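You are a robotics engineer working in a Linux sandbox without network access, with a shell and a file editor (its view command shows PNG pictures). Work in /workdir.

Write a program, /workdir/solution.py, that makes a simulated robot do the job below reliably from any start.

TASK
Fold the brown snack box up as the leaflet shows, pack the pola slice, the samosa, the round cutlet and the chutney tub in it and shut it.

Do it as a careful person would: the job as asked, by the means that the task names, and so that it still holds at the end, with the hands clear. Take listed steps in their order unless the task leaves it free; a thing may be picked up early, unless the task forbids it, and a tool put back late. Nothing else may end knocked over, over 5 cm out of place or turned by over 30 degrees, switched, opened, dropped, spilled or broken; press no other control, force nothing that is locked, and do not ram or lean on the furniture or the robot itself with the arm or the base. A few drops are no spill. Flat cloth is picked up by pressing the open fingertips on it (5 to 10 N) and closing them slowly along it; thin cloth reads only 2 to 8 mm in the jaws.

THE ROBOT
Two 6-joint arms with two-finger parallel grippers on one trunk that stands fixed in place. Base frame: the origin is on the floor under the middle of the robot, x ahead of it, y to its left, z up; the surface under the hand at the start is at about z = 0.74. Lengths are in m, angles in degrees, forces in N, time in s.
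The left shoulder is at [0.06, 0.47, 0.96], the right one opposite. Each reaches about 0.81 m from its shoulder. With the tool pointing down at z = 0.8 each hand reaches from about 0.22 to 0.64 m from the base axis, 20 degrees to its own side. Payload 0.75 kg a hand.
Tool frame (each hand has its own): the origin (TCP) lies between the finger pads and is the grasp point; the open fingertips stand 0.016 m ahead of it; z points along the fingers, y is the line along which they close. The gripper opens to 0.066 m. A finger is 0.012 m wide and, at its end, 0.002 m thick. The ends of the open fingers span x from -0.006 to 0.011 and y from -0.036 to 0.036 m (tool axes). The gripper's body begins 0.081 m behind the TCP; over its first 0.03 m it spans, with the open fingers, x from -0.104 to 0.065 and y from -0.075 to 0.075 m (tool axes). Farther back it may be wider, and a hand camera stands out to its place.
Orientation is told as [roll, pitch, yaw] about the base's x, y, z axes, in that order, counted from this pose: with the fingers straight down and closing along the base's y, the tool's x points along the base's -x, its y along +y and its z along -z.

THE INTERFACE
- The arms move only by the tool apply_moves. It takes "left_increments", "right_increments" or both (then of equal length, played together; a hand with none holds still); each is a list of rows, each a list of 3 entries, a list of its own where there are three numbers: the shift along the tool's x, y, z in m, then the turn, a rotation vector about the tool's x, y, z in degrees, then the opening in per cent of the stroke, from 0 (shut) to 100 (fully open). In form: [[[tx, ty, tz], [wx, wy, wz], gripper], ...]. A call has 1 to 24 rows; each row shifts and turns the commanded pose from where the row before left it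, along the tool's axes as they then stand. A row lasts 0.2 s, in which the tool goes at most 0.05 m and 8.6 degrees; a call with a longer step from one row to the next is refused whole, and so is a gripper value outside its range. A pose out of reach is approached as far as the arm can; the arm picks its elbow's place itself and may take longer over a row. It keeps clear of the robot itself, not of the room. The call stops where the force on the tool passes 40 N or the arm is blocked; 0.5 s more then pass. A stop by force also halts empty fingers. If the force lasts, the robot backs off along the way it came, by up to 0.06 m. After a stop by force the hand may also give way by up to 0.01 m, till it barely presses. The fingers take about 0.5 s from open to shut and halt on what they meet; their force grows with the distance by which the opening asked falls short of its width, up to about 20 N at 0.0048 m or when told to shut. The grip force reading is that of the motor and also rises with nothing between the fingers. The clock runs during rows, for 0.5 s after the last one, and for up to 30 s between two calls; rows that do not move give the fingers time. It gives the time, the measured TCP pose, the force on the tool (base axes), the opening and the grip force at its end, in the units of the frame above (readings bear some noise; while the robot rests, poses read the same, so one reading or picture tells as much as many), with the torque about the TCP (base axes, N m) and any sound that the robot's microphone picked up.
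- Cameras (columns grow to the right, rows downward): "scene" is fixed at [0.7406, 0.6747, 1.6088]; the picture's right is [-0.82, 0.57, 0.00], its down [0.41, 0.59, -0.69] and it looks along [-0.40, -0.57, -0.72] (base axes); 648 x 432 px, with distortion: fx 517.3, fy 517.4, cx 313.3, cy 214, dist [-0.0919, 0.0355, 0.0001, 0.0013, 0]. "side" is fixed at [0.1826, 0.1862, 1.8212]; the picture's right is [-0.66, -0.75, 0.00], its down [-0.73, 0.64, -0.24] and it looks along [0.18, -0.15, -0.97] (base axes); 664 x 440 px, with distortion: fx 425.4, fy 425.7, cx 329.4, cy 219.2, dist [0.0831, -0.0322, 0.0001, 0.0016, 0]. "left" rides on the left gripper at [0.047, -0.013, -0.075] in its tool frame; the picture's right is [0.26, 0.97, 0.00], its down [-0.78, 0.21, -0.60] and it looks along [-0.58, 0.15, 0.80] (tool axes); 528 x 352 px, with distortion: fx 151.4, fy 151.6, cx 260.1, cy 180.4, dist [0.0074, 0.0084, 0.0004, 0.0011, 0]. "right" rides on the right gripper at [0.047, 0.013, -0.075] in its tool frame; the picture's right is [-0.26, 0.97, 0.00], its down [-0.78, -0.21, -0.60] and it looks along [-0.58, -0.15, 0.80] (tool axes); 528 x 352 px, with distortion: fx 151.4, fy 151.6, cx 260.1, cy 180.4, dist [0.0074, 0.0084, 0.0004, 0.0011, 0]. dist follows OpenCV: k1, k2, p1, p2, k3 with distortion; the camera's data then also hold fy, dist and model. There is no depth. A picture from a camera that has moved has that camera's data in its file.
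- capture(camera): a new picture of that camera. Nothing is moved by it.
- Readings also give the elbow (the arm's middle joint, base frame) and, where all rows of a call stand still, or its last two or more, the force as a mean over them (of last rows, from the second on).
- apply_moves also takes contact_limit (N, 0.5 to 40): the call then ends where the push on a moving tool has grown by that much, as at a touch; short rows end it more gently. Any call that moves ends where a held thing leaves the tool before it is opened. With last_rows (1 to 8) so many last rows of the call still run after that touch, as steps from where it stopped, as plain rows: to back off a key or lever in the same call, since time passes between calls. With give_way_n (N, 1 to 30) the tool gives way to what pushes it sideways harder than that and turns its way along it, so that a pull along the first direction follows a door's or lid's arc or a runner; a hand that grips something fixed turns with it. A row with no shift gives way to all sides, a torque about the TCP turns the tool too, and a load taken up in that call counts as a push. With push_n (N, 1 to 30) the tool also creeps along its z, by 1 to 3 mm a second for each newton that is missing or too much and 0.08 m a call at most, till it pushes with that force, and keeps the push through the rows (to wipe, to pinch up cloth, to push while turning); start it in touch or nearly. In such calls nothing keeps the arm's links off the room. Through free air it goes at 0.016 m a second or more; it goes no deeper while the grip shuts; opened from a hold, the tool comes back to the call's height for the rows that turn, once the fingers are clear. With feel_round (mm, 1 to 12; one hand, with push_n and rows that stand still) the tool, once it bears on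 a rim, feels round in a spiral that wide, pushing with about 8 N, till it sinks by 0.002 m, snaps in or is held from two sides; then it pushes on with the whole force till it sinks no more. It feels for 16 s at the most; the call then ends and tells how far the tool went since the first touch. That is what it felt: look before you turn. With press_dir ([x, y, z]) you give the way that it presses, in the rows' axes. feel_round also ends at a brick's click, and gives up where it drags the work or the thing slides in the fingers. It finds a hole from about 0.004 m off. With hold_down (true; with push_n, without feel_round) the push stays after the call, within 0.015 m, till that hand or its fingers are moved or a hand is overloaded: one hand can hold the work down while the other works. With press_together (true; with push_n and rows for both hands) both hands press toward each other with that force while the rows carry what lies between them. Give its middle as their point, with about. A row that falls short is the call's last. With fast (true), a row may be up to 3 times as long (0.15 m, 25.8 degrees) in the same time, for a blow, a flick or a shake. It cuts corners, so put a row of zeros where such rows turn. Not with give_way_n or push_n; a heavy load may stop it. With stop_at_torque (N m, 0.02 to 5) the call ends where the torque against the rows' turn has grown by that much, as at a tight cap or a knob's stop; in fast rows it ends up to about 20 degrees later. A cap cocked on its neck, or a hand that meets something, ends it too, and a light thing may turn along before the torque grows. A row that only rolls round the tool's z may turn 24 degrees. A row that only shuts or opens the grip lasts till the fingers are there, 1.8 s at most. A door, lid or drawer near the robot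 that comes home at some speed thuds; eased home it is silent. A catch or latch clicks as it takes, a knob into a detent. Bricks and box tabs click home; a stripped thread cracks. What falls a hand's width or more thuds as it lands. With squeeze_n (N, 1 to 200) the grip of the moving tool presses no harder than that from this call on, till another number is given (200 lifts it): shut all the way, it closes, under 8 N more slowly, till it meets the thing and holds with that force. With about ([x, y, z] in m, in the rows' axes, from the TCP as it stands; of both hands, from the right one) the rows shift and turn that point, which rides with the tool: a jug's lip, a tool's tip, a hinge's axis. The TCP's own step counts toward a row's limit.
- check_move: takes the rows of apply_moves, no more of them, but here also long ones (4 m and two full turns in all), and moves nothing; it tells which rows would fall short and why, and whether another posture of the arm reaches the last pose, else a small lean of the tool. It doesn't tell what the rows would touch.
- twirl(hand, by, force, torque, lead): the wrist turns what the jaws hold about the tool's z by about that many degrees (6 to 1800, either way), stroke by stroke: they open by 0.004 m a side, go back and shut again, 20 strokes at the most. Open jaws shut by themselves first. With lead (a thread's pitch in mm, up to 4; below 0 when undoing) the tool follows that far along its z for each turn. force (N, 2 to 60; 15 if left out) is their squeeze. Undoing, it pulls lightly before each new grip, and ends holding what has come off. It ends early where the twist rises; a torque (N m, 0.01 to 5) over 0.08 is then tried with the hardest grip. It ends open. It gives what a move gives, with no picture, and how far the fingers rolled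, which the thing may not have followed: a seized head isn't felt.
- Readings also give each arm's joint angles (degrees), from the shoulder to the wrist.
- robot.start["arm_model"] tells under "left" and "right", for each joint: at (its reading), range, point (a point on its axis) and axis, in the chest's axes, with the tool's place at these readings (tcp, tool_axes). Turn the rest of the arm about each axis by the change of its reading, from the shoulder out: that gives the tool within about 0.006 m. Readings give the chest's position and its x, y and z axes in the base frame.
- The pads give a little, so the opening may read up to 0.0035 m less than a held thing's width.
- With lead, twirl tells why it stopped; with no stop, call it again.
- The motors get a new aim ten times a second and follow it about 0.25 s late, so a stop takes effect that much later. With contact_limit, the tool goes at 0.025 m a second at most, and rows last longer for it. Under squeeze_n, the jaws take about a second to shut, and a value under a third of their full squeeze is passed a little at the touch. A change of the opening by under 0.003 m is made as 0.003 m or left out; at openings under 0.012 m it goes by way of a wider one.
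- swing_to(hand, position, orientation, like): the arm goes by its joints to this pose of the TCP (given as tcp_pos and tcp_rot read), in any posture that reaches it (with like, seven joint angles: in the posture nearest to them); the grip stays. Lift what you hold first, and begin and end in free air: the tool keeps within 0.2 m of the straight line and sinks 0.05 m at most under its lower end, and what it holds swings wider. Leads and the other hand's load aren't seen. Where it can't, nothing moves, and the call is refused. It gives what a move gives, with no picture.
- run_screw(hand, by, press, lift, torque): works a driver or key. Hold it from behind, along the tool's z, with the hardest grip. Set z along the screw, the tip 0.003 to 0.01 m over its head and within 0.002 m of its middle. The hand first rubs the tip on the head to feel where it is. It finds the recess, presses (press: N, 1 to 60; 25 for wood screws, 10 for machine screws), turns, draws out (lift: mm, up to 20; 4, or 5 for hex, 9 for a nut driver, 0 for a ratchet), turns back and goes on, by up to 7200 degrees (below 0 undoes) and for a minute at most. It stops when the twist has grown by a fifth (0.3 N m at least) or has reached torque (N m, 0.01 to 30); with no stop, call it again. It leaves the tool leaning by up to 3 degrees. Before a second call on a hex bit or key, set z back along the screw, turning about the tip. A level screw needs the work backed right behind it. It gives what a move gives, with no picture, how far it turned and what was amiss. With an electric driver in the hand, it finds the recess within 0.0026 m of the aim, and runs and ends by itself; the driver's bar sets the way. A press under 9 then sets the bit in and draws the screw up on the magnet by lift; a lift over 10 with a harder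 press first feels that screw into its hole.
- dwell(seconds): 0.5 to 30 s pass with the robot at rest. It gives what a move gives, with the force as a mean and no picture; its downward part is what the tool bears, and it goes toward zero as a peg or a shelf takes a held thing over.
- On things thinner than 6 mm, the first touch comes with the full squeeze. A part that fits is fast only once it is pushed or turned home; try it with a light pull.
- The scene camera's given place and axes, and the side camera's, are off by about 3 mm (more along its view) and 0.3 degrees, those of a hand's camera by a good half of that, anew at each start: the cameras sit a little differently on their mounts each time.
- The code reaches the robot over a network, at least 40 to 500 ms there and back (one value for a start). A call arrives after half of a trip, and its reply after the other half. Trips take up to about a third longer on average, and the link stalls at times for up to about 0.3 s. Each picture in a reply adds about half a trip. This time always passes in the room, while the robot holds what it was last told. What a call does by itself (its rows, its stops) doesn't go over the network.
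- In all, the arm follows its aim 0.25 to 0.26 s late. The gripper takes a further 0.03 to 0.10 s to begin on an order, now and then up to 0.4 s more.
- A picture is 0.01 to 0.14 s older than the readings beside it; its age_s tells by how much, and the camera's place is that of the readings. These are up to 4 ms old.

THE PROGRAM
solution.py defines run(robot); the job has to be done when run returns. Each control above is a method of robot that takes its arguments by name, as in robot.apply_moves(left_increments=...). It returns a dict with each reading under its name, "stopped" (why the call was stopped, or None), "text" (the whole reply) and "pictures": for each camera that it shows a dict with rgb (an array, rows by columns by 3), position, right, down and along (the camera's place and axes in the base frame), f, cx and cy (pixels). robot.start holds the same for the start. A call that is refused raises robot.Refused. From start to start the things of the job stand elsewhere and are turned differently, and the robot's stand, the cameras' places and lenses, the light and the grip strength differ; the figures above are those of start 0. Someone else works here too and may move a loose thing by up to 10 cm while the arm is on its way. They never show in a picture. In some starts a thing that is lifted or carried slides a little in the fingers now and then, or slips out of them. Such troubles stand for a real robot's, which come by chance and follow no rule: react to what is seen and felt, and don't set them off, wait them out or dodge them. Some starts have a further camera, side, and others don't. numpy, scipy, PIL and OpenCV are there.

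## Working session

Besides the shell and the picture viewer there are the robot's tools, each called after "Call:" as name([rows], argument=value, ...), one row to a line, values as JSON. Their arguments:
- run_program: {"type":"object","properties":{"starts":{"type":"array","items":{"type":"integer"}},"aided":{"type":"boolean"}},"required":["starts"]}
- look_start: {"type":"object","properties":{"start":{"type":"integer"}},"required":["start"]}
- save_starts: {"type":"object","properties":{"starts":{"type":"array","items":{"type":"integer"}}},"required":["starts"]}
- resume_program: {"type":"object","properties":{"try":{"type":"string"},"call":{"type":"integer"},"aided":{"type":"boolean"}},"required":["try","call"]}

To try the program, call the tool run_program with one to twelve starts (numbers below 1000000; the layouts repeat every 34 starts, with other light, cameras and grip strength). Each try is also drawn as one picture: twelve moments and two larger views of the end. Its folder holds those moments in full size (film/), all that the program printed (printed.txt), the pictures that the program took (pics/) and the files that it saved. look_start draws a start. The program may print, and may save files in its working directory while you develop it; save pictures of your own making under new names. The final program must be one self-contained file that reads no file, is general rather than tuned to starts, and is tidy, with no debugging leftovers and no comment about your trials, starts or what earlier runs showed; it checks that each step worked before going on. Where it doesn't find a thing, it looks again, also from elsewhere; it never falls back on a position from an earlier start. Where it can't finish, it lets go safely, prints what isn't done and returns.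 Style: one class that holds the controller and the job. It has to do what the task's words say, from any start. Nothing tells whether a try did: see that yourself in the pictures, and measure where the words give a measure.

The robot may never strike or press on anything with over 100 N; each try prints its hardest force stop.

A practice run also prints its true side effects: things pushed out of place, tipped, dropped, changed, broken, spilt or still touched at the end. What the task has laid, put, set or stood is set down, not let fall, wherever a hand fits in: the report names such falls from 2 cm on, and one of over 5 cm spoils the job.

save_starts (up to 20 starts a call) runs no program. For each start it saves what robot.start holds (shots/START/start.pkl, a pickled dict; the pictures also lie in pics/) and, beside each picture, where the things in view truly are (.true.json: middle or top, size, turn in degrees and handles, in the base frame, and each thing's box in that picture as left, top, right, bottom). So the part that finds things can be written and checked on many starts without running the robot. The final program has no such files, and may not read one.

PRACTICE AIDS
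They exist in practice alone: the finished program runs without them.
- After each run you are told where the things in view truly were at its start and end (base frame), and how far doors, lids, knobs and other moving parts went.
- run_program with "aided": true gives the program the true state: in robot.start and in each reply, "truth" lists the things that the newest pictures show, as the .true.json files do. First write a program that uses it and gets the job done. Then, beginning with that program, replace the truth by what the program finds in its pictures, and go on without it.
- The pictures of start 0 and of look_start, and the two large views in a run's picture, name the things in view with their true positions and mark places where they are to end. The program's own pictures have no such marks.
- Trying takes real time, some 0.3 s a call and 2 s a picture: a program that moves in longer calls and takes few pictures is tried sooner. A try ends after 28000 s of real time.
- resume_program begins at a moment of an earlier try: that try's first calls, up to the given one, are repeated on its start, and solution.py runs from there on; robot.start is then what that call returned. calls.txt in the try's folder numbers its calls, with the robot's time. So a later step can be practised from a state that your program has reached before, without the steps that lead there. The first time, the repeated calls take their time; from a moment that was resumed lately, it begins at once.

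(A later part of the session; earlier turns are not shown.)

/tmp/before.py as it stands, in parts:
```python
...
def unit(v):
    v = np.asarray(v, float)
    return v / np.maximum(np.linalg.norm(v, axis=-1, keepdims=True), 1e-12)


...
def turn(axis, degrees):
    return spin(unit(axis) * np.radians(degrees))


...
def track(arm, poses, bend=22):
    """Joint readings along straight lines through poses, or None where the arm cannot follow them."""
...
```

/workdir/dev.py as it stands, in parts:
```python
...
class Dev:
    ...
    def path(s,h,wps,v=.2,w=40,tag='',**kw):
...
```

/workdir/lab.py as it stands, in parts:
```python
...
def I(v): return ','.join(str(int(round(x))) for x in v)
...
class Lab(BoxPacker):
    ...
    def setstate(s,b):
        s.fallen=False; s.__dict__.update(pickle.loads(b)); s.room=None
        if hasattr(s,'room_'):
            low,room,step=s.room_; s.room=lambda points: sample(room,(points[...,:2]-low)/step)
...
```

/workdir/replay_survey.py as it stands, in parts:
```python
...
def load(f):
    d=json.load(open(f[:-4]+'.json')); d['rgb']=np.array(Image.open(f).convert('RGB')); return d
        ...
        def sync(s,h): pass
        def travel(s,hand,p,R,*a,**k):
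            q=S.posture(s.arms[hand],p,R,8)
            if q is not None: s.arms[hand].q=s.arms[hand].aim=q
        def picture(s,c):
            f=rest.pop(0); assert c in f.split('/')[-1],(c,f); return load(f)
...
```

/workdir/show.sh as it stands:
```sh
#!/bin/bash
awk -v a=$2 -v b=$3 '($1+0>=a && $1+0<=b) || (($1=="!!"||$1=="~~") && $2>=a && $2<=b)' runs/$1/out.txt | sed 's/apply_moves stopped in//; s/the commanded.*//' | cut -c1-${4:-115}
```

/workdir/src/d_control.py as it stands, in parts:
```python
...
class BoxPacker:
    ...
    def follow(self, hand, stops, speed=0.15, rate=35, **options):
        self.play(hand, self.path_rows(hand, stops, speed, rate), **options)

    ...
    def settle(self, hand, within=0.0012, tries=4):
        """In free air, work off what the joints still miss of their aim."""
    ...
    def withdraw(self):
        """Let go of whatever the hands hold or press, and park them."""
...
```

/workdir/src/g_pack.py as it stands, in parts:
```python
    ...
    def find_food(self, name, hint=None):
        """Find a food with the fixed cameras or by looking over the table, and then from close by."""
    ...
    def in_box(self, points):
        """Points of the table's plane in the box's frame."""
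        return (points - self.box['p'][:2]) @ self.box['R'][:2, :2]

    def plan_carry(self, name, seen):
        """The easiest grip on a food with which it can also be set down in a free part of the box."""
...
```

```bash
cd /workdir; cut -c1-170 runs/153_start2047/out.txt
```

```text
== packing the pola slice
651 place packing 385,35 0.000 now 0.031 l -93,165,176 e 1,-1,1 F 0,0,-2 o 49.6 lid=-1
654 FIT 0.73 d 1,-1 0.4 
655 grip near side 0 (-1, 0) l -98,-2,36 e -1,1,-3 F 0,1,2 o 2.2 back=32 T=393,74,4
658 FIT 0.67 d 1,-2 0.5 
662 seen pola slice 0.91 [ 0.562 -0.168  0.75 ] 112 r 174,-211,109 e -1,0,-1 F -7,-4,0 o 65.6 T=385,34,0
670 again (array([ 0.   , -0.001,  0.   ]), -4, 0.9643372893333435) True r 178,-212,69 e 0,0,0 F -8,-3,0 o 65.6 
677 grip r 178,-214,25 e 0,-1,-3 F -1,1,1 o 37.8 
679 rel -9,15,-9 yaw -73.0 tilt 8 z [0.75, 0.783] ax [-0.11  0.36 -0.93] y [ 0.97  0.25 -0.02] o 37.8 g 3.1 
681 rel -7,7,-20 yaw -72.0 tilt 31 z [0.772, 0.832] ax [-0.09  0.36 -0.93] y [ 0.97  0.24 -0.  ] o 37.8 g 2.7 
683 rel -6,7,-21 yaw -74.0 tilt 34 z [0.789, 0.852] ax [-0.08  0.36 -0.93] y [ 0.98  0.2  -0.01] o 37.8 g 2.3 
685 rel -4,4,-23 yaw -81.0 tilt 40 z [0.785, 0.853] ax [-0.04  0.37 -0.93] y [ 1.    0.09 -0.01] o 37.8 g 2.4 
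687 rel -2,4,-23 yaw -89.0 tilt 40 z [0.786, 0.854] ax [ 0.01  0.37 -0.93] y [ 1.   -0.03 -0.  ] o 37.8 g 2.7 back=31 T=369,39,-3
   !! 688 apply_moves stopped in row 2 (right hand): the held thing left the tool; the commanded pose is now the measured one []
690 rel -111,-6,-93 yaw -5.0 tilt 90 z [0.721, 0.791] ax [ 0.05  0.37 -0.93] y [ 0.99 -0.13  0.  ] o 0.0 g 17.3 T=331,56,-6
692 rel -111,-6,-93 yaw -5.0 tilt 90 z [0.721, 0.791] ax [ 0.06  0.37 -0.93] y [ 0.99 -0.13  0.01] o 0.0 g 17.2 
692 TROUBLE Failure('the right arm was stopped') l -85,567,261 e 0,0,0 F 1,1,0 o 66.0 
694 rel -113,-7,-95 yaw -5.0 tilt 90 z [0.721, 0.791] ax [ 0.06  0.38 -0.92] y [ 0.99 -0.13  0.01] o 12.0 g 0.1 
696 rel -113,-7,-95 yaw -5.0 tilt 90 z [0.721, 0.791] ax [ 0.06  0.38 -0.92] y [ 0.99 -0.13  0.01] o 12.0 g 0.0 
698 rel -112,-6,-104 yaw -5.0 tilt 90 z [0.721, 0.791] ax [ 0.06  0.39 -0.92] y [ 0.99 -0.13  0.01] o 12.0 g 0.1 
700 rel -110,-4,-115 yaw -5.0 tilt 90 z [0.721, 0.791] ax [ 0.06  0.39 -0.92] y [ 0.99 -0.13  0.01] o 12.0 g 0.2 
702 rel -108,1,-124 yaw -5.0 tilt 90 z [0.721, 0.791] ax [ 0.07  0.39 -0.92] y [ 0.99 -0.13  0.02] o 12.0 g 0.0 
706 FIT 0.73 d 2,-2 0.5 
708 FIT 0.79 d 1,0 0.1 
708 place packing 385,35 0.000 now 0.131 l -91,536,261 e 0,0,0 F 1,0,0 o 66.0 
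714 FIT 0.74 d 1,0 0.2 
715 grip far side 0 (1, -10) l 94,-7,37 e -3,-2,-3 F -1,1,3 o 2.2 T=328,57,-6
719 FIT 0.68 d 0,1 -0.5 
728 seen pola slice 0.66 [0.376 0.036 0.743] 184 r -26,0,102 e 2,-1,0 F -4,-6,0 o 66.0 T=383,36,0
735 again None True r -10,-3,62 e -1,0,1 F -2,-3,1 o 66.0 
735 TROUBLE Failure('the pola slice has moved') l -89,562,262 e -1,2,2 F 1,1,1 o 66.0 
    food_shift < carry < pack < attempt
GAVE UP
```

```bash
cd /workdir; ls keep | tr '\n' ' '; for d in $(ls -d keep/src_* | sort -t_ -k2 -n); do echo "$d $(grep -h -o 'rows=9)\], squeeze_n=[0-9.]*\|opening=0, rows=[0-9]*)\], squeeze_n=[0-9.]*' $d/g_*.py 2>/dev/null | tr '\n' ' ') $(grep -h -A1 "'pola slice': _food" $d/b_*.py 2>/dev/null| tail -1 | tr -s ' ')"; done; cat runs/153_start2047/printed.txt | head; python3 - <<'E'
import json
d=json.load(open('/workdir/shots/7/pics/000_scene.true.json'))
for t in d['things']:
    if t['name'] in ('pola slice','samosa','round cutlet','chutney tub'): print(t)
E
```

```text
b_vision_edge.py g_pack_edge.py solution_136.py solution_141.py solution_142.py solution_143.py solution_147.py src_137 src_141 src_142 src_147 keep/src_137 opening=0, rows=9)], squeeze_n=4 opening=0, rows=3)], squeeze_n=4   [(way, -3, 0, 38) for way in (90, 98, 82)]),
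keep/src_141 opening=0, rows=9)], squeeze_n=4 opening=0, rows=3)], squeeze_n=4   [(way, -3, 0, 38) for way in (90, 98, 82)]),
keep/src_142 opening=0, rows=9)], squeeze_n=4 opening=0, rows=3)], squeeze_n=4   [(way, -3, 0, 38) for way in (90, 98, 82)]),
keep/src_147 opening=0, rows=9)], squeeze_n=4 opening=0, rows=3)], squeeze_n=4   [(way, -3, 0, 38) for way in (90, 98, 82)]),
{'name': 'pola slice', 'centre': [0.557, -0.161, 0.761], 'size': [0.079, 0.048, 0.022], 'yaw': -72.0, 'tilt': 0, 'foot_top_z': [0.75, 0.772], 'box': [411, 227, 444, 255]}
{'name': 'samosa', 'centre': [0.478, -0.187, 0.759], 'size': [0.05, 0.045, 0.019], 'yaw': -72.0, 'tilt': 0, 'foot_top_z': [0.75, 0.769], 'box': [395, 255, 414, 275]}
{'name': 'round cutlet', 'centre': [0.398, -0.212, 0.759], 'size': [0.05, 0.05, 0.019], 'yaw': 108.0, 'tilt': 0, 'foot_top_z': [0.75, 0.769], 'box': [376, 279, 399, 300]}
{'name': 'chutney tub', 'centre': [0.319, -0.237, 0.761], 'size': [0.047, 0.047, 0.023], 'yaw': -72.0, 'tilt': 0, 'foot_top_z': [0.75, 0.773], 'box': [356, 305, 378, 327]}
```

```bash
cd /workdir; cat > gripexp.py <<'EOT'
from lab import *
class G(Lab):
    def trial(s,way,x,y,lean,tilt,sq,dz=0.0,name='pola slice'):
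        hand='right'; arm=s.arms[hand]
        seen=s.find_food(name,getattr(s,'hint',None)); s.hint=seen.p
        best=None
        for flip in (0,180):
            sg=1 if flip==0 else -1
            R=turn(Z,seen.yaw+way+flip-90)@turn(X,sg*tilt)@turn(Y,sg*lean)@DOWN
            point=seen.p+turn(Z,seen.yaw)@np.array([x,y,0])/1e3+(0.011+dz+0.012*np.sin(np.radians(abs(tilt))))*Z
            pose=dict(p=point-R@[0.003,0,0.009],R=R)
            j=track(arm,[pose,dict(pose,p=pose['p']+0.04*Z)],14)
            if j is not None and (best is None or abs(j[0,5])<best[0]): best=(abs(j[0,5]),pose,flip)
        if best is None: return print('unreachable',way,x,lean,tilt)
        pick=best[1]
        s.travel(hand,pick['p']+0.04*Z,pick['R'],STROKE); s.settle(hand)
        s.follow(hand,[pick],speed=0.05); s.settle(hand,0.002,2)
        s.follow(hand,[dict(opening=0,rows=9)],squeeze_n=4)
        g0=s.reading['right_grasp_force']; o0=s.reading['right_opening']
        if sq!=4: s.follow(hand,[dict(opening=0,rows=3)],squeeze_n=sq)
        g1=s.reading['right_grasp_force']
        msg=''
        try:
            s.follow(hand,[dict(p=pick['p']+0.04*Z),dict(rows=5)],speed=0.05)
        except Failure: msg='LEFT'
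        s.picture('right'); t=s.spy.T[name]; p,R=s.pose(hand)
        print(f"way {way} x {x} lean {lean} tilt {tilt} sq {sq} dz {dz} flip {best[2]} | ax·apex {R[:,2]@turn(Z,seen.yaw)[:,0]:.2f} o {o0*1e3:.1f}->{s.reading['right_opening']*1e3:.1f} g {g0} {g1} {s.reading['right_grasp_force']} | TILT {t['tilt']} z {t['foot_top_z']} {msg}")
        if msg: s.withdraw(); return
        s.follow(hand,[dict(p=pick['p']-0.001*Z),dict(rows=2)],speed=0.04)
        s.follow(hand,[dict(opening=STROKE,rows=4)],squeeze_n=200)
        s.follow(hand,[dict(p=pick['p']+0.05*Z)],speed=0.1)
    def trace(s,*a): pass
    def all(s,L):
        s.withdraw()
        for a in L:
            try: s.trial(*a)
            except Failure as e: print('FAIL',a,e); s.withdraw()
EOT
cat > solution.py <<'EOT'
import sys; sys.path.insert(0,'/workdir')
from gripexp import *
def run(robot):
    s=G(robot,'148_start2047',651)
    s.all([(90,-3,0,0,0,4),(90,-3,0,-22,0,4),(90,-3,0,22,0,4),(90,3,0,0,0,4),(90,3,0,-22,0,4),(90,7,0,-22,0,4),(90,7,0,0,0,4),
           (90,-3,0,-22,0,6),(90,3,0,-22,0,6),(107.5,-15,2.7,-22,0,4),(107.5,-15,2.7,-22,0,6),(107.5,-15,2.7,-22,8,6),(107.5,-15,2.7,0,0,4)])
EOT
```

```text
(no output)
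```

Call:
resume_program(try="runs/148_start2047", call=651, aided=true)

```text
start 2047: the program ran to its end; ended at 1570 s after 186 calls; force stops 0; side effects: none; picture: runs/154_start2047/film.png
truly, at the start (base frame, m): brown snack box middle [0.364, 0.141, 0.741], turned -1.0 degrees; pola slice middle [0.557, -0.161, 0.761], turned -72.0 degrees; brown snack box inside top [0.364, 0.143, 0.743], turned -1.0 degrees; samosa middle [0.478, -0.187, 0.759], turned -72.0 degrees; round cutlet middle [0.398, -0.212, 0.759], turned 108.0 degrees; chutney tub middle [0.319, -0.237, 0.761], turned -72.0 degrees; brown snack box front wall middle [0.361, 0.016, 0.741], turned to -0.0 degrees (shut 90.0, open 0.0); brown snack box wall top middle [0.36, -0.012, 0.741], turned to -0.0 degrees (shut 90.0, open 0.0); brown snack box inner wall middle [0.36, -0.039, 0.741], turned to 0.0 degrees (shut 90.0, open 0.0); brown snack box left front ear middle [0.24, 0.017, 0.741], turned to -0.0 degrees (shut 90.0, open 0.0); brown snack box left side middle [0.243, 0.144, 0.741], turned to 0.0 degrees (shut 90.0, open 0.0); brown snack box right front ear middle [0.481, 0.011, 0.741], turned to -0.0 degrees (shut 90.0, open 0.0); brown snack box right side middle [0.484, 0.139, 0.741], turned to 0.0 degrees (shut 90.0, open 0.0); brown snack box back wall middle [0.366, 0.267, 0.741], turned to -0.0 degrees (shut 90.0, open 0.0); small white board middle [0.438, -0.2, 0.745], turned -72.0 degrees; brown snack box left back ear middle [0.246, 0.269, 0.741], turned to 0.0 degrees (shut 90.0, open 0.0)
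truly, at the end (base frame, m): brown snack box middle [0.394, 0.074, 0.741], turned 4.0 degrees; pola slice middle [0.544, -0.188, 0.761], turned -75.0 degrees; brown snack box inside top [0.394, 0.076, 0.743], turned 4.0 degrees; samosa middle [0.478, -0.187, 0.759], turned -72.0 degrees; round cutlet middle [0.398, -0.212, 0.759], turned 108.0 degrees; chutney tub middle [0.319, -0.237, 0.761], turned -72.0 degrees; small white board middle [0.438, -0.2, 0.745], turned -72.0 degrees; green napkin middle [0.588, -0.414, 0.763], its own corners [[0.603, -0.417, 0.741], [0.621, -0.31, 0.741], [0.556, -0.345, 0.754], [0.571, -0.533, 0.741]], 23% lying open; brown snack box wall top middle [0.402, -0.024, 0.79], turned to 79.6 degrees (shut 90.0, open 0.0); brown snack box front wall middle [0.402, -0.027, 0.766], turned to 89.5 degrees (shut 90.0, open 0.0); brown snack box inner wall middle [0.401, -0.02, 0.767], turned to 99.4 degrees (shut 90.0, open 0.0); brown snack box lid flap middle [0.371, 0.382, 0.885], turned to 57.7 degrees (shut 90.0, open 0.0); brown snack box left front ear middle [0.334, -0.029, 0.766], turned to 89.6 degrees (shut 90.0, open 0.0); brown snack box right side middle [0.491, 0.082, 0.766], turned to 88.7 degrees (shut 90.0, open 0.0); brown snack box left lid wing middle [0.285, 0.285, 0.834], turned to 87.5 degrees (shut 90.0, open 0.0); brown snack box lid middle [0.377, 0.299, 0.816], turned to -1.0 degrees (shut 90.0, open 0.0)
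truly, parts that move: brown snack box front wall turns from 90 (shut) to 0 (open) degrees: -0 at the start, -0 to 89.5 on the way, 89.5 at the end; brown snack box wall top turns from 90 (shut) to 0 (open) degrees: -0 at the start, -0 to 79.6 on the way, 79.6 at the end; brown snack box inner wall turns from 90 (shut) to 0 (open) degrees: 0 at the start, 0 to 99.4 on the way, 99.4 at the end; brown snack box left front ear turns from 90 (shut) to 0 (open) degrees: -0 at the start, -0 to 89.6 on the way, 89.6 at the end; brown snack box left side turns from 90 (shut) to 0 (open) degrees: 0 at the start, 0 to 88.7 on the way, 88.7 at the end; brown snack box right front ear turns from 90 (shut) to 0 (open) degrees: -0 at the start, -0 to -0 on the way, -0 at the end; brown snack box right side turns from 90 (shut) to 0 (open) degrees: 0 at the start, 0 to 88.7 on the way, 88.7 at the end; brown snack box back wall turns from 90 (shut) to 0 (open) degrees: -0 at the start, -0 to 31.8 on the way, 31.8 at the end
```

```bash
cd /workdir; cut -c1-170 runs/154_start2047/out.txt
```

```text
way 90 x -3 lean 0 tilt 0 sq 4 dz 0.0 flip 0 | ax·apex -0.00 o 36.4->36.4 g 3.1 3.1 3.4 | TILT 0 z [0.789, 0.811] 
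   !! 684 apply_moves stopped in row 7 (right hand): the held thing left the tool; the commanded pose is now the measured one []
way 90 x -3 lean -22 tilt 0 sq 4 dz 0.0 flip 0 | ax·apex 0.38 o 37.2->27.6 g 2.7 2.7 0.0 | TILT 0 z [0.75, 0.772] LEFT
unreachable 90 -3 22 0
way 90 x 3 lean 0 tilt 0 sq 4 dz 0.0 flip 0 | ax·apex -0.00 o 34.0->34.0 g 2.9 2.9 2.6 | TILT 0 z [0.791, 0.813] 
way 90 x 3 lean -22 tilt 0 sq 4 dz 0.0 flip 0 | ax·apex 0.37 o 33.8->33.8 g 2.5 2.5 2.0 | TILT 0 z [0.789, 0.811] 
way 90 x 7 lean -22 tilt 0 sq 4 dz 0.0 flip 0 | ax·apex 0.37 o 31.2->31.2 g 2.1 2.1 1.5 | TILT 0 z [0.788, 0.81] 
way 90 x 7 lean 0 tilt 0 sq 4 dz 0.0 flip 0 | ax·apex 0.00 o 30.4->30.2 g 2.2 2.2 2.0 | TILT 0 z [0.79, 0.812] 
way 90 x -3 lean -22 tilt 0 sq 6 dz 0.0 flip 180 | ax·apex 0.38 o 38.0->35.6 g 2.3 4.9 4.3 | TILT 0 z [0.79, 0.812] 
way 90 x 3 lean -22 tilt 0 sq 6 dz 0.0 flip 180 | ax·apex 0.37 o 34.8->32.4 g 2.7 5.1 5.2 | TILT 2 z [0.786, 0.811] 
way 107.5 x -15 lean -22 tilt 0 sq 4 dz 0.0 flip 180 | ax·apex 0.35 o 41.6->41.6 g 2.5 2.5 1.8 | TILT 0 z [0.786, 0.808] 
way 107.5 x -15 lean -22 tilt 0 sq 6 dz 0.0 flip 180 | ax·apex 0.35 o 41.4->38.8 g 2.5 4.5 4.1 | TILT 1 z [0.789, 0.812] 
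unreachable 107.5 -15 -22 8
way 107.5 x -15 lean 0 tilt 0 sq 4 dz 0.0 flip 180 | ax·apex -0.01 o 40.8->40.8 g 2.3 2.3 2.1 | TILT 1 z [0.787, 0.81] 
```

```bash
cd /workdir; ./show.sh 128_start26 735 830 170 | grep -v FIT; echo; ./show.sh 128_start32 780 900 170 | grep -v FIT; echo; for r in 128 129 130 131 132 133 134 135 137 141 148; do echo -n "$r: "; for f in runs/${r}_*/out.txt; do awk '/^== packing the pola/{p=1;next} /^==/{p=0} p&&/ grip r /{split($0,a," o "); printf "%s", substr(a[2],1,4)} p&&/left the tool/{printf "!"} p&&/ set r /{printf "; "} p&&/TROUBLE/{printf " "}' $f 2>/dev/null; done; echo; done
```

```text
744 seen pola slice 0.86 [ 0.562 -0.208  0.75 ] 96 r 175,-256,109 e 1,-4,-1 F -7,-4,0 o 65.8 T=384,36,1
752 again (array([-0.001,  0.   ,  0.   ]), -3, 0.9572433829307556) r 176,-248,67 e 1,0,-1 F 1,1,-2 o 65.8 
757 grip r 172,-247,25 e -2,1,-3 F -1,0,3 o 34.1 
   !! 759  row 4 (right hand): the held thing left the tool; 
760 TROUBLE Failure('the right arm was stopped') l -80,564,262 e 0,0,0 F 1,0,0 o 66.0 
776 seen pola slice 0.88 [ 0.562 -0.222  0.75 ] 96 r 170,-266,110 e -2,-3,0 F -6,-3,0 o 65.7 
783 again (array([0., 0., 0.]), 0, 0.9509838223457336) r 175,-264,69 e 1,0,1 F -6,-1,1 o 65.7 
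789 grip r 175,-264,25 e 0,-1,-3 F 2,0,3 o 35.0 
   !! 791  row 4 (right hand): the held thing left the tool; 
792 TROUBLE Failure('the right arm was stopped') l -76,564,263 e 0,0,0 F 0,1,1 o 66.0 
808 seen pola slice 0.94 [ 0.568 -0.234  0.75 ] 104 r 174,-278,109 e -1,-3,-1 F -6,-3,0 o 65.7 
814 again (array([-0.001, -0.001,  0.   ]), -2, 0.9536529779434204) r 180,-275,68 e 1,0,0 F 4,2,-2 o 65.7 
821 grip r 176,-278,26 e -2,-1,-3 F -4,-1,2 o 34.1 

786 seen pola slice 0.86 [ 0.554 -0.17   0.75 ] 96 r 171,-217,110 e 1,-2,0 F -9,-4,0 o 65.7 T=382,48,0
790 again (array([0., 0., 0.]), -3, 0.926295816898346) r 168,-218,68 e 0,1,0 F 0,0,2 o 65.7 
793 grip r 167,-219,26 e -1,0,-2 F 1,1,2 o 33.1 
   !! 795  row 7 (right hand): the held thing left the tool; 
796 TROUBLE Failure('the right arm was stopped') l -87,552,260 e 0,0,0 F 1,1,0 o 66.0 
812 seen pola slice 0.85 [ 0.546 -0.174  0.75 ] 88 r 162,-218,109 e 1,-1,-1 F -7,-4,0 o 66.0 
816 again (array([0., 0., 0.]), -4, 0.9263868927955627) r 158,-224,66 e -1,0,-1 F -1,0,1 o 66.0 
825 grip r 157,-224,26 e -2,0,-1 F 1,0,0 o 36.4 
   !! 827  row 4 (right hand): the held thing left the tool; 
828 TROUBLE Failure('the right arm was stopped') l -85,552,261 e 0,0,0 F 0,0,1 o 66.0 
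844 seen pola slice 0.87 [ 0.542 -0.188  0.75 ] 88 r 158,-238,110 e 1,-2,0 F -7,-4,0 o 66.0 
848 again (array([-0.001, -0.001,  0.   ]), -4, 0.9396234750747681) r 155,-238,67 e 1,0,0 F 1,1,1 o 66.0 
855 grip r 155,-237,29 e 2,2,2 F -4,-1,2 o 34.2 
   !! 857  row 4 (right hand): the held thing left the tool; 
858 TROUBLE Failure('the right arm was stopped') l -85,551,261 e 0,0,0 F 0,0,0 o 66.0 
874 seen pola slice 0.90 [ 0.536 -0.2    0.75 ] 88 r 148,-247,108 e -3,-2,-2 F -6,-4,0 o 66.0 
878 again (array([0.001, 0.002, 0.   ]), 2, 0.9435670971870422) r 149,-250,67 e 0,0,0 F 1,0,1 o 66.0 
885 grip r 154,-250,29 e 4,-2,2 F 2,0,0 o 34.6 
897 set r 37,40,23 e 1,2,4 F -2,-3,1 o 34.6 

128: 33.7! 32.8; 31.8; 34.1! 35.0! 34.1; 31.8; 32.7; 32.0;  33.5! 32.0; 32.4; 33.1! 36.4! 34.2! 34.6; 36.0! 30.9; 
129: 
130: 
131: 
132: 
133: 
134: 
135: 
137: 36.3; 37.4; 38.5; 35.5; 38.1;        37.6; 38.8; 37.7; 36.3; 36.2; 
141: 38.0! 39.4! 35.4; 35.6; 35.5; 35.6; 35.7; 37.9; 36.8; 37.8; 38.1; 35.7; 35.7; 37.8; 
148: 37.5; 37.5; 37.3! 37.6; 38.9; 35.8; 36.9; 36.3; 37.6! 37.6!  37.6; 38.4; 36.0; 35.5; 
```

```bash
cd /workdir; cat > gripexp.py <<'EOT'
from lab import *
class G(Lab):
    def locate(s,name):
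        t=s.spy.T[name]; yaw=t['yaw']+180
        return np.r_[t['centre'][:2],BOARD]-turn(Z,yaw)@[0.0115,0,0],yaw
    def trial(s,way,x,y,lean,tilt,sq,dz=0.0,name='pola slice'):
        hand='right'; arm=s.arms[hand]
        if not hasattr(s,'off'):
            seen=s.find_food(name); s.off=seen.p-s.locate(name)[0]; s.home=seen.p; print('off',s.off)
        p0,yaw=s.locate(name); p0=p0+s.off
        best=None
        for flip in (0,180):
            sg=1 if flip==0 else -1
            R=turn(Z,yaw+way+flip-90)@turn(X,sg*tilt)@turn(Y,sg*lean)@DOWN
            point=p0+turn(Z,yaw)@np.array([x,y,0])/1e3+(0.011+dz/1e3+0.012*np.sin(np.radians(abs(tilt))))*Z
            pose=dict(p=point-R@[0.003,0,0.009],R=R)
            j=track(arm,[pose,dict(pose,p=pose['p']+0.04*Z)],14)
            if j is not None and (best is None or abs(j[0,5])<best[0]): best=(abs(j[0,5]),pose,flip)
        if best is None: return print('unreachable',way,x,lean,tilt)
        pick=best[1]
        s.travel(hand,pick['p']+0.03*Z,pick['R'],STROKE,0.04); s.settle(hand,0.002,2)
        s.follow(hand,[pick],speed=0.05); s.settle(hand,0.002,1)
        s.follow(hand,[dict(opening=0,rows=9)],squeeze_n=4)
        o0=s.reading['right_opening']; e=(s.pose(hand)[0]-pick['p'])[2]
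        if sq!=4: s.follow(hand,[dict(opening=0,rows=3)],squeeze_n=sq)
        g1=s.reading['right_grasp_force']; o1=s.reading['right_opening']
        msg=''
        try:
            s.follow(hand,[dict(p=pick['p']+0.012*Z)],speed=0.04)
            s.follow(hand,[dict(p=pick['p']+0.04*Z),dict(rows=5)],speed=0.15)
        except Failure: msg='LEFT'
        s.picture('right'); t=s.spy.T[name]; p,R=s.pose(hand)
        print(f"way {way} x {x} lean {lean} tilt {tilt} sq {sq} dz {dz} ({e*1e3:.0f}) flip {best[2]} | o {o0*1e3:.1f} {o1*1e3:.1f} {s.reading['right_opening']*1e3:.1f} g {g1} | TILT {t['tilt']} low {(t['foot_top_z'][0]-.79)*1e3:.0f} {msg}")
        if msg:
            s.sync(hand); s.follow(hand,[dict(opening=STROKE,rows=3)],squeeze_n=200); s.picture('right'); return
        back=pick['p']+np.clip(s.home-p0,-.02,.02)
        s.follow(hand,[dict(p=back+0.03*Z),dict(p=back-(0.001+dz/1e3)*Z),dict(rows=2),dict(opening=STROKE,rows=4)],speed=0.05)
        s.follow(hand,[dict(p=back+0.04*Z)],speed=0.1,squeeze_n=200); s.picture('right')
    def trace(s,*a): pass
    def all(s,L):
        s.withdraw()
        for a in L:
            try: s.trial(*a)
            except Failure as e: print('FAIL',a,e); s.withdraw()
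EOT
cat > solution.py <<'EOT'
import sys; sys.path.insert(0,'/workdir')
from gripexp import *
def run(robot):
    s=G(robot,'148_start2047',651)
    s.all([(90,x,0,lean,tilt,sq,dz) for lean,tilt,dz in ((-22,0,-2),(-22,0,3),(-12,0,0),(-30,0,0),(-22,-10,0),(-22,10,0)) for x,sq in ((-3,4),(3,4),(7,4),(-3,6),(3,6),(7,6))])
EOT
```

```text
(no output)
```

Call:
resume_program(try="runs/148_start2047", call=651, aided=true)

```text
start 2047: the program ran to its end; ended at 1814 s after 350 calls; force stops 0; side effects: none; picture: runs/155_start2047/film.png
truly, at the start (base frame, m): brown snack box middle [0.364, 0.141, 0.741], turned -1.0 degrees; pola slice middle [0.557, -0.161, 0.761], turned -72.0 degrees; brown snack box inside top [0.364, 0.143, 0.743], turned -1.0 degrees; samosa middle [0.478, -0.187, 0.759], turned -72.0 degrees; round cutlet middle [0.398, -0.212, 0.759], turned 108.0 degrees; chutney tub middle [0.319, -0.237, 0.761], turned -72.0 degrees; brown snack box front wall middle [0.361, 0.016, 0.741], turned to -0.0 degrees (shut 90.0, open 0.0); brown snack box wall top middle [0.36, -0.012, 0.741], turned to -0.0 degrees (shut 90.0, open 0.0); brown snack box inner wall middle [0.36, -0.039, 0.741], turned to 0.0 degrees (shut 90.0, open 0.0); brown snack box left front ear middle [0.24, 0.017, 0.741], turned to -0.0 degrees (shut 90.0, open 0.0); brown snack box left side middle [0.243, 0.144, 0.741], turned to 0.0 degrees (shut 90.0, open 0.0); brown snack box right front ear middle [0.481, 0.011, 0.741], turned to -0.0 degrees (shut 90.0, open 0.0); brown snack box right side middle [0.484, 0.139, 0.741], turned to 0.0 degrees (shut 90.0, open 0.0); brown snack box back wall middle [0.366, 0.267, 0.741], turned to -0.0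 degrees (shut 90.0, open 0.0); small white board middle [0.438, -0.2, 0.745], turned -72.0 degrees; brown snack box left back ear middle [0.246, 0.269, 0.741], turned to 0.0 degrees (shut 90.0, open 0.0)
truly, at the end (base frame, m): brown snack box middle [0.394, 0.074, 0.741], turned 4.0 degrees; pola slice middle [0.565, -0.16, 0.761], turned -78.0 degrees; brown snack box inside top [0.394, 0.076, 0.743], turned 4.0 degrees; samosa middle [0.467, -0.187, 0.759], turned -72.0 degrees; round cutlet middle [0.387, -0.213, 0.759], turned 108.0 degrees; chutney tub middle [0.309, -0.238, 0.761], turned -72.0 degrees; small white board middle [0.426, -0.201, 0.745], turned -72.0 degrees; brown snack box wall top middle [0.402, -0.024, 0.79], turned to 79.6 degrees (shut 90.0, open 0.0); brown snack box front wall middle [0.402, -0.027, 0.766], turned to 89.5 degrees (shut 90.0, open 0.0); brown snack box inner wall middle [0.401, -0.02, 0.767], turned to 99.4 degrees (shut 90.0, open 0.0); green napkin middle [0.588, -0.414, 0.763], its own corners [[0.603, -0.417, 0.741], [0.621, -0.31, 0.741], [0.556, -0.345, 0.754], [0.571, -0.533, 0.741]], 23% lying open; brown snack box lid flap middle [0.371, 0.382, 0.885], turned to 57.7 degrees (shut 90.0, open 0.0); brown snack box right side middle [0.491, 0.082, 0.766], turned to 88.7 degrees (shut 90.0, open 0.0); brown snack box left front ear middle [0.334, -0.029, 0.766], turned to 89.6 degrees (shut 90.0, open 0.0); brown snack box left lid wing middle [0.285, 0.285, 0.834], turned to 87.5 degrees (shut 90.0, open 0.0); brown snack box lid middle [0.377, 0.299, 0.816], turned to -1.0 degrees (shut 90.0, open 0.0)
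truly, parts that move: brown snack box front wall turns from 90 (shut) to 0 (open) degrees: -0 at the start, -0 to 89.5 on the way, 89.5 at the end; brown snack box wall top turns from 90 (shut) to 0 (open) degrees: -0 at the start, -0 to 79.6 on the way, 79.6 at the end; brown snack box inner wall turns from 90 (shut) to 0 (open) degrees: 0 at the start, 0 to 99.4 on the way, 99.4 at the end; brown snack box left front ear turns from 90 (shut) to 0 (open) degrees: -0 at the start, -0 to 89.6 on the way, 89.6 at the end; brown snack box left side turns from 90 (shut) to 0 (open) degrees: 0 at the start, 0 to 88.7 on the way, 88.7 at the end; brown snack box right front ear turns from 90 (shut) to 0 (open) degrees: -0 at the start, -0 to -0 on the way, -0 at the end; brown snack box right side turns from 90 (shut) to 0 (open) degrees: 0 at the start, 0 to 88.7 on the way, 88.7 at the end; brown snack box back wall turns from 90 (shut) to 0 (open) degrees: -0 at the start, -0 to 31.8 on the way, 31.8 at the end
```

```bash
cd /workdir; grep -v '!!' runs/155_start2047/out.txt | cut -c1-170
```

```text
off [0.0014 0.0039 0.    ]
way 90 x -3 lean -22 tilt 0 sq 4 dz -2 (-1) flip 180 | o 37.2 37.2 24.0 g 2.5 | TILT 0 low -40 LEFT
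way 90 x 3 lean -22 tilt 0 sq 4 dz -2 (-1) flip 180 | o 34.8 34.8 23.6 g 2.1 | TILT 0 low -40 LEFT
way 90 x 7 lean -22 tilt 0 sq 4 dz -2 (0) flip 180 | o 32.2 32.2 32.2 g 2.8 | TILT 7 low -5 
way 90 x -3 lean -22 tilt 0 sq 6 dz -2 (4) flip 180 | o 36.8 34.4 34.4 g 4.9 | TILT 2 low -8 
way 90 x 3 lean -22 tilt 0 sq 6 dz -2 (-3) flip 180 | o 35.0 32.6 32.4 g 4.7 | TILT 1 low -3 
way 90 x 7 lean -22 tilt 0 sq 6 dz -2 (-1) flip 180 | o 31.2 29.8 29.0 g 4.1 | TILT 1 low -1 
way 90 x -3 lean -22 tilt 0 sq 4 dz 3 (-4) flip 180 | o 38.0 38.0 30.8 g 2.4 | TILT 0 low -40 LEFT
way 90 x 3 lean -22 tilt 0 sq 4 dz 3 (1) flip 180 | o 33.6 33.6 33.6 g 1.7 | TILT 1 low -4 
way 90 x 7 lean -22 tilt 0 sq 4 dz 3 (-4) flip 180 | o 31.0 31.0 31.0 g 2.7 | TILT 1 low -2 
way 90 x -3 lean -22 tilt 0 sq 6 dz 3 (-3) flip 180 | o 37.4 35.0 35.2 g 4.9 | TILT 1 low -2 
way 90 x 3 lean -22 tilt 0 sq 6 dz 3 (-6) flip 0 | o 32.2 30.0 30.0 g 4.8 | TILT 0 low 3 
way 90 x 7 lean -22 tilt 0 sq 6 dz 3 (-4) flip 0 | o 29.4 28.0 27.2 g 7.0 | TILT 0 low 2 
way 90 x -3 lean -12 tilt 0 sq 4 dz 0 (-1) flip 0 | o 35.6 35.6 35.6 g 2.4 | TILT 0 low -4 
way 90 x 3 lean -12 tilt 0 sq 4 dz 0 (-1) flip 0 | o 31.8 31.8 31.8 g 2.5 | TILT 1 low -1 
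way 90 x 7 lean -12 tilt 0 sq 4 dz 0 (-4) flip 0 | o 30.0 30.0 29.8 g 2.6 | TILT 1 low -2 
way 90 x -3 lean -12 tilt 0 sq 6 dz 0 (-4) flip 0 | o 36.4 34.0 34.0 g 4.0 | TILT 0 low -3 
way 90 x 3 lean -12 tilt 0 sq 6 dz 0 (-4) flip 0 | o 31.6 29.6 29.6 g 5.0 | TILT 0 low 2 
way 90 x 7 lean -12 tilt 0 sq 6 dz 0 (-2) flip 0 | o 30.0 28.8 27.8 g 4.3 | TILT 0 low 0 
way 90 x -3 lean -30 tilt 0 sq 4 dz 0 (0) flip 180 | o 38.2 38.2 34.2 g 2.2 | TILT 0 low -40 LEFT
way 90 x 3 lean -30 tilt 0 sq 4 dz 0 (0) flip 180 | o 35.6 35.6 28.4 g 2.3 | TILT 0 low -40 LEFT
way 90 x 7 lean -30 tilt 0 sq 4 dz 0 (-4) flip 180 | o 35.8 35.8 19.2 g 2.4 | TILT 0 low -40 LEFT
way 90 x -3 lean -30 tilt 0 sq 6 dz 0 (-1) flip 180 | o 38.2 35.6 35.6 g 3.9 | TILT 1 low -3 
way 90 x 3 lean -30 tilt 0 sq 6 dz 0 (-2) flip 180 | o 35.6 33.2 16.2 g 4.6 | TILT 0 low -40 LEFT
way 90 x 7 lean -30 tilt 0 sq 6 dz 0 (-0) flip 180 | o 32.4 31.2 31.2 g 4.0 | TILT 1 low -4 
way 90 x -3 lean -22 tilt -10 sq 4 dz 0 (-2) flip 180 | o 36.8 36.8 35.8 g 2.4 | TILT 24 low -27 
way 90 x 3 lean -22 tilt -10 sq 4 dz 0 (-1) flip 180 | o 32.8 32.8 32.8 g 2.9 | TILT 1 low -2 
way 90 x 7 lean -22 tilt -10 sq 4 dz 0 (-1) flip 180 | o 29.6 29.6 29.6 g 2.6 | TILT 2 low -2 
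way 90 x -3 lean -22 tilt -10 sq 6 dz 0 (1) flip 180 | o 37.2 35.0 34.8 g 5.5 | TILT 1 low 0 
way 90 x 3 lean -22 tilt -10 sq 6 dz 0 (-2) flip 180 | o 33.6 31.6 30.4 g 5.0 | TILT 6 low -7 
way 90 x 7 lean -22 tilt -10 sq 6 dz 0 (-3) flip 180 | o 31.0 28.8 28.8 g 5.3 | TILT 1 low -2 
way 90 x -3 lean -22 tilt 10 sq 4 dz 0 (-3) flip 0 | o 36.2 36.2 35.4 g 2.2 | TILT 8 low -11 
unreachable 90 3 -22 10
unreachable 90 7 -22 10
unreachable 90 -3 -22 10
unreachable 90 3 -22 10
unreachable 90 7 -22 10
```

```bash
cd /workdir; cat > planstats.py <<'EOT'
from lab import *
import json,lab,multiprocessing as mp
def one(n):
    s=Lab.__new__(Lab); s.setstate(open('runs/148_start2047/state651.pkl','rb').read())
    s.box=dict(s.box,p=np.array([.385,.035,s.box['p'][2]]),R=np.eye(3))
    T={}
    for f in glob.glob(f'shots/{n}/pics/*.true.json'):
        T.update({t['name']:t for t in json.load(open(f))['things']})
    out=[]
    for name in list(FOODS)[:int(sys.argv[1])]:
        t=T[name]; yaw=t['yaw']+180 if name=='pola slice' else t['yaw']+180*(name=='samosa')
        p=np.r_[t['centre'][:2],BOARD]-turn(Z,yaw)@[0.0115*(name=='pola slice'),0,0]
        t0=time.time()
        try:
            pick,place,w=s.plan_carry(name,SimpleNamespace(p=p,yaw=yaw))[:3]
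            R=pick['R']; a=turn(Z,yaw)[:,0]; side=np.cross(R[:,1],Z); 
            tilt=np.degrees(np.arcsin(R[2,1])); lean=np.degrees(np.arcsin(R[:,2]@unit(side)))*np.sign(side@a)
            out.append(f"{name[:4]} {I(p[:2]*1e3)} yaw {yaw:.0f} w {w*1e3:.0f} toapex {lean:.0f} tilt {tilt:.0f} flip {0 if R[:,0]@a<0 else 180} {time.time()-t0:.0f}s")
            s.packed[name]=s.in_box(place['p'][:2]+_ring(.024))
        except Failure as e: out.append(str(e))
    return f'{n}: '+' | '.join(out)
_ring=lab._ring
with mp.Pool(2) as P:
    for l in P.imap(one,range(34)): print(l)
EOT
time OMP_NUM_THREADS=1 python3 planstats.py 1
```

```text
0: pola 659,-186 yaw 91 w 38 toapex 22 tilt 15 flip 180 1s
1: pola 337,-264 yaw 277 w 38 toapex 22 tilt 0 flip 180 1s
2: pola 559,-209 yaw 103 w 38 toapex 22 tilt 0 flip 180 1s
3: pola 348,-188 yaw 251 w 38 toapex 22 tilt 0 flip 180 1s
4: pola 383,-189 yaw 265 w 38 toapex 22 tilt 0 flip 180 1s
5: pola 439,-204 yaw 263 w 38 toapex 22 tilt 0 flip 180 1s
6: pola 590,-357 yaw 89 w 38 toapex -22 tilt 0 flip 0 1s
7: pola 561,-172 yaw 108 w 38 toapex 22 tilt 0 flip 180 1s
8: pola 533,-162 yaw 91 w 38 toapex 22 tilt 0 flip 180 1s
9: pola 286,-199 yaw 276 w 38 toapex 22 tilt 0 flip 180 1s
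10: pola 554,-213 yaw 87 w 38 toapex 22 tilt 0 flip 180 1s
11: pola 307,-277 yaw 278 w 38 toapex 22 tilt 0 flip 180 1s
12: pola 320,-230 yaw 268 w 38 toapex 22 tilt 0 flip 180 1s
13: pola 659,-211 yaw 93 w 38 toapex 30 tilt -8 flip 0 1s
14: pola 558,-208 yaw 85 w 38 toapex 22 tilt 0 flip 180 1s
15: pola 558,-210 yaw 91 w 38 toapex 22 tilt 0 flip 180 1s
16: pola 398,-149 yaw 189 w 38 toapex 22 tilt 0 flip 180 1s
17: pola 537,-204 yaw 79 w 38 toapex 22 tilt 0 flip 180 1s
18: pola 550,-295 yaw 80 w 38 toapex -22 tilt 0 flip 0 1s
19: pola 354,-255 yaw 284 w 38 toapex 22 tilt 0 flip 180 1s
20: pola 357,-217 yaw 274 w 38 toapex 22 tilt 0 flip 180 1s
21: pola 322,-252 yaw 286 w 38 toapex 22 tilt 0 flip 180 1s
22: pola 550,-198 yaw 86 w 38 toapex 22 tilt 0 flip 180 1s
23: pola 335,-191 yaw 264 w 38 toapex 22 tilt 0 flip 180 1s
24: pola 350,-206 yaw 265 w 38 toapex 22 tilt 0 flip 180 1s
25: pola 463,-353 yaw 6 w 38 toapex -22 tilt 0 flip 0 1s
26: pola 560,-210 yaw 94 w 38 toapex 22 tilt 0 flip 180 1s
27: pola 377,-220 yaw 284 w 38 toapex 22 tilt 0 flip 180 1s
28: pola 560,-208 yaw 90 w 38 toapex 22 tilt 0 flip 180 1s
29: pola 650,-188 yaw 90 w 38 toapex 22 tilt 8 flip 180 1s
30: pola 554,-206 yaw 91 w 38 toapex 22 tilt 0 flip 180 1s
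31: pola 680,-248 yaw 86 w 38 toapex 37 tilt -8 flip 0 1s
32: pola 551,-168 yaw 94 w 38 toapex 22 tilt 0 flip 180 1s
33: pola 682,-289 yaw 80 w 38 toapex 22 tilt 8 flip 180 1s
real	0m13.358s
user	0m25.563s
sys	0m0.100s
```

```bash
cd /workdir; sed -i 's/def trial(s,way,x,y,lean,tilt,sq,dz=0.0,name=/def trial(s,way,x,y,lean,tilt,sq,dz=0.0,flips=(0,180),name=/; s/for flip in (0,180):/for flip in flips:/; s/f"way {way} x {x} lean {lean} tilt {tilt} sq {sq} dz {dz}/f"way {way:.0f} x {x:.0f} lean {lean} tilt {tilt:.0f} sq {sq} dz {dz:.0f}/' gripexp.py
cat > solution.py <<'EOT'
import sys; sys.path.insert(0,'/workdir')
from gripexp import *
def run(robot):
    s=G(robot,'148_start2047',651); r=np.random.default_rng(1); L=[]
    for i in range(14):
        dw,dx,dt,dz=r.uniform(-1,1,4)*[6,3,3,3]; lean=-22 if i<9 else -30
        L+=[(90+dw,5+dx,0,lean,dt,6,dz,(180,)),(90+dw,9+dx,0,lean,dt,6,dz,(180,)),((107.5,72.5)[i%2]+dw,-15+dx,(2.7,-2.7)[i%2],lean,dt,6,dz,(180,))]
    s.all(L)
EOT
```

```text
(no output)
```

Call:
resume_program(try="runs/148_start2047", call=651, aided=true)

```text
start 2047: the program ran to its end; ended at 2053 s after 496 calls; force stops 0; side effects: none; picture: runs/156_start2047/film.png
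truly, at the start (base frame, m): brown snack box middle [0.364, 0.141, 0.741], turned -1.0 degrees; pola slice middle [0.557, -0.161, 0.761], turned -72.0 degrees; brown snack box inside top [0.364, 0.143, 0.743], turned -1.0 degrees; samosa middle [0.478, -0.187, 0.759], turned -72.0 degrees; round cutlet middle [0.398, -0.212, 0.759], turned 108.0 degrees; chutney tub middle [0.319, -0.237, 0.761], turned -72.0 degrees; brown snack box front wall middle [0.361, 0.016, 0.741], turned to -0.0 degrees (shut 90.0, open 0.0); brown snack box wall top middle [0.36, -0.012, 0.741], turned to -0.0 degrees (shut 90.0, open 0.0); brown snack box inner wall middle [0.36, -0.039, 0.741], turned to 0.0 degrees (shut 90.0, open 0.0); brown snack box left front ear middle [0.24, 0.017, 0.741], turned to -0.0 degrees (shut 90.0, open 0.0); brown snack box left side middle [0.243, 0.144, 0.741], turned to 0.0 degrees (shut 90.0, open 0.0); brown snack box right front ear middle [0.481, 0.011, 0.741], turned to -0.0 degrees (shut 90.0, open 0.0); brown snack box right side middle [0.484, 0.139, 0.741], turned to 0.0 degrees (shut 90.0, open 0.0); brown snack box back wall middle [0.366, 0.267, 0.741], turned to -0.0 degrees (shut 90.0, open 0.0); small white board middle [0.438, -0.2, 0.745], turned -72.0 degrees; brown snack box left back ear middle [0.246, 0.269, 0.741], turned to 0.0 degrees (shut 90.0, open 0.0)
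truly, at the end (base frame, m): brown snack box middle [0.394, 0.074, 0.741], turned 4.0 degrees; pola slice middle [0.557, -0.159, 0.761], turned -99.0 degrees; brown snack box inside top [0.394, 0.076, 0.743], turned 4.0 degrees; samosa middle [0.483, -0.183, 0.759], turned -72.0 degrees; round cutlet middle [0.403, -0.21, 0.759], turned 108.0 degrees; chutney tub middle [0.325, -0.235, 0.761], turned -72.0 degrees; small white board middle [0.445, -0.196, 0.745], turned -72.0 degrees; brown snack box wall top middle [0.402, -0.024, 0.79], turned to 79.6 degrees (shut 90.0, open 0.0); brown snack box front wall middle [0.402, -0.027, 0.766], turned to 89.5 degrees (shut 90.0, open 0.0); brown snack box inner wall middle [0.401, -0.02, 0.767], turned to 99.4 degrees (shut 90.0, open 0.0); green napkin middle [0.588, -0.414, 0.763], its own corners [[0.603, -0.417, 0.741], [0.621, -0.31, 0.741], [0.556, -0.345, 0.754], [0.571, -0.533, 0.741]], 23% lying open; brown snack box lid flap middle [0.371, 0.382, 0.885], turned to 57.7 degrees (shut 90.0, open 0.0); brown snack box left front ear middle [0.334, -0.029, 0.766], turned to 89.6 degrees (shut 90.0, open 0.0); brown snack box right side middle [0.491, 0.082, 0.766], turned to 88.7 degrees (shut 90.0, open 0.0); brown snack box left lid wing middle [0.285, 0.285, 0.834], turned to 87.5 degrees (shut 90.0, open 0.0); brown snack box lid middle [0.377, 0.299, 0.816], turned to -1.0 degrees (shut 90.0, open 0.0)
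truly, parts that move: brown snack box front wall turns from 90 (shut) to 0 (open) degrees: -0 at the start, -0 to 89.5 on the way, 89.5 at the end; brown snack box wall top turns from 90 (shut) to 0 (open) degrees: -0 at the start, -0 to 79.6 on the way, 79.6 at the end; brown snack box inner wall turns from 90 (shut) to 0 (open) degrees: 0 at the start, 0 to 99.4 on the way, 99.4 at the end; brown snack box left front ear turns from 90 (shut) to 0 (open) degrees: -0 at the start, -0 to 89.6 on the way, 89.6 at the end; brown snack box left side turns from 90 (shut) to 0 (open) degrees: 0 at the start, 0 to 88.7 on the way, 88.7 at the end; brown snack box right front ear turns from 90 (shut) to 0 (open) degrees: -0 at the start, -0 to -0 on the way, -0 at the end; brown snack box right side turns from 90 (shut) to 0 (open) degrees: 0 at the start, 0 to 88.7 on the way, 88.7 at the end; brown snack box back wall turns from 90 (shut) to 0 (open) degrees: -0 at the start, -0 to 31.8 on the way, 31.8 at the end
```

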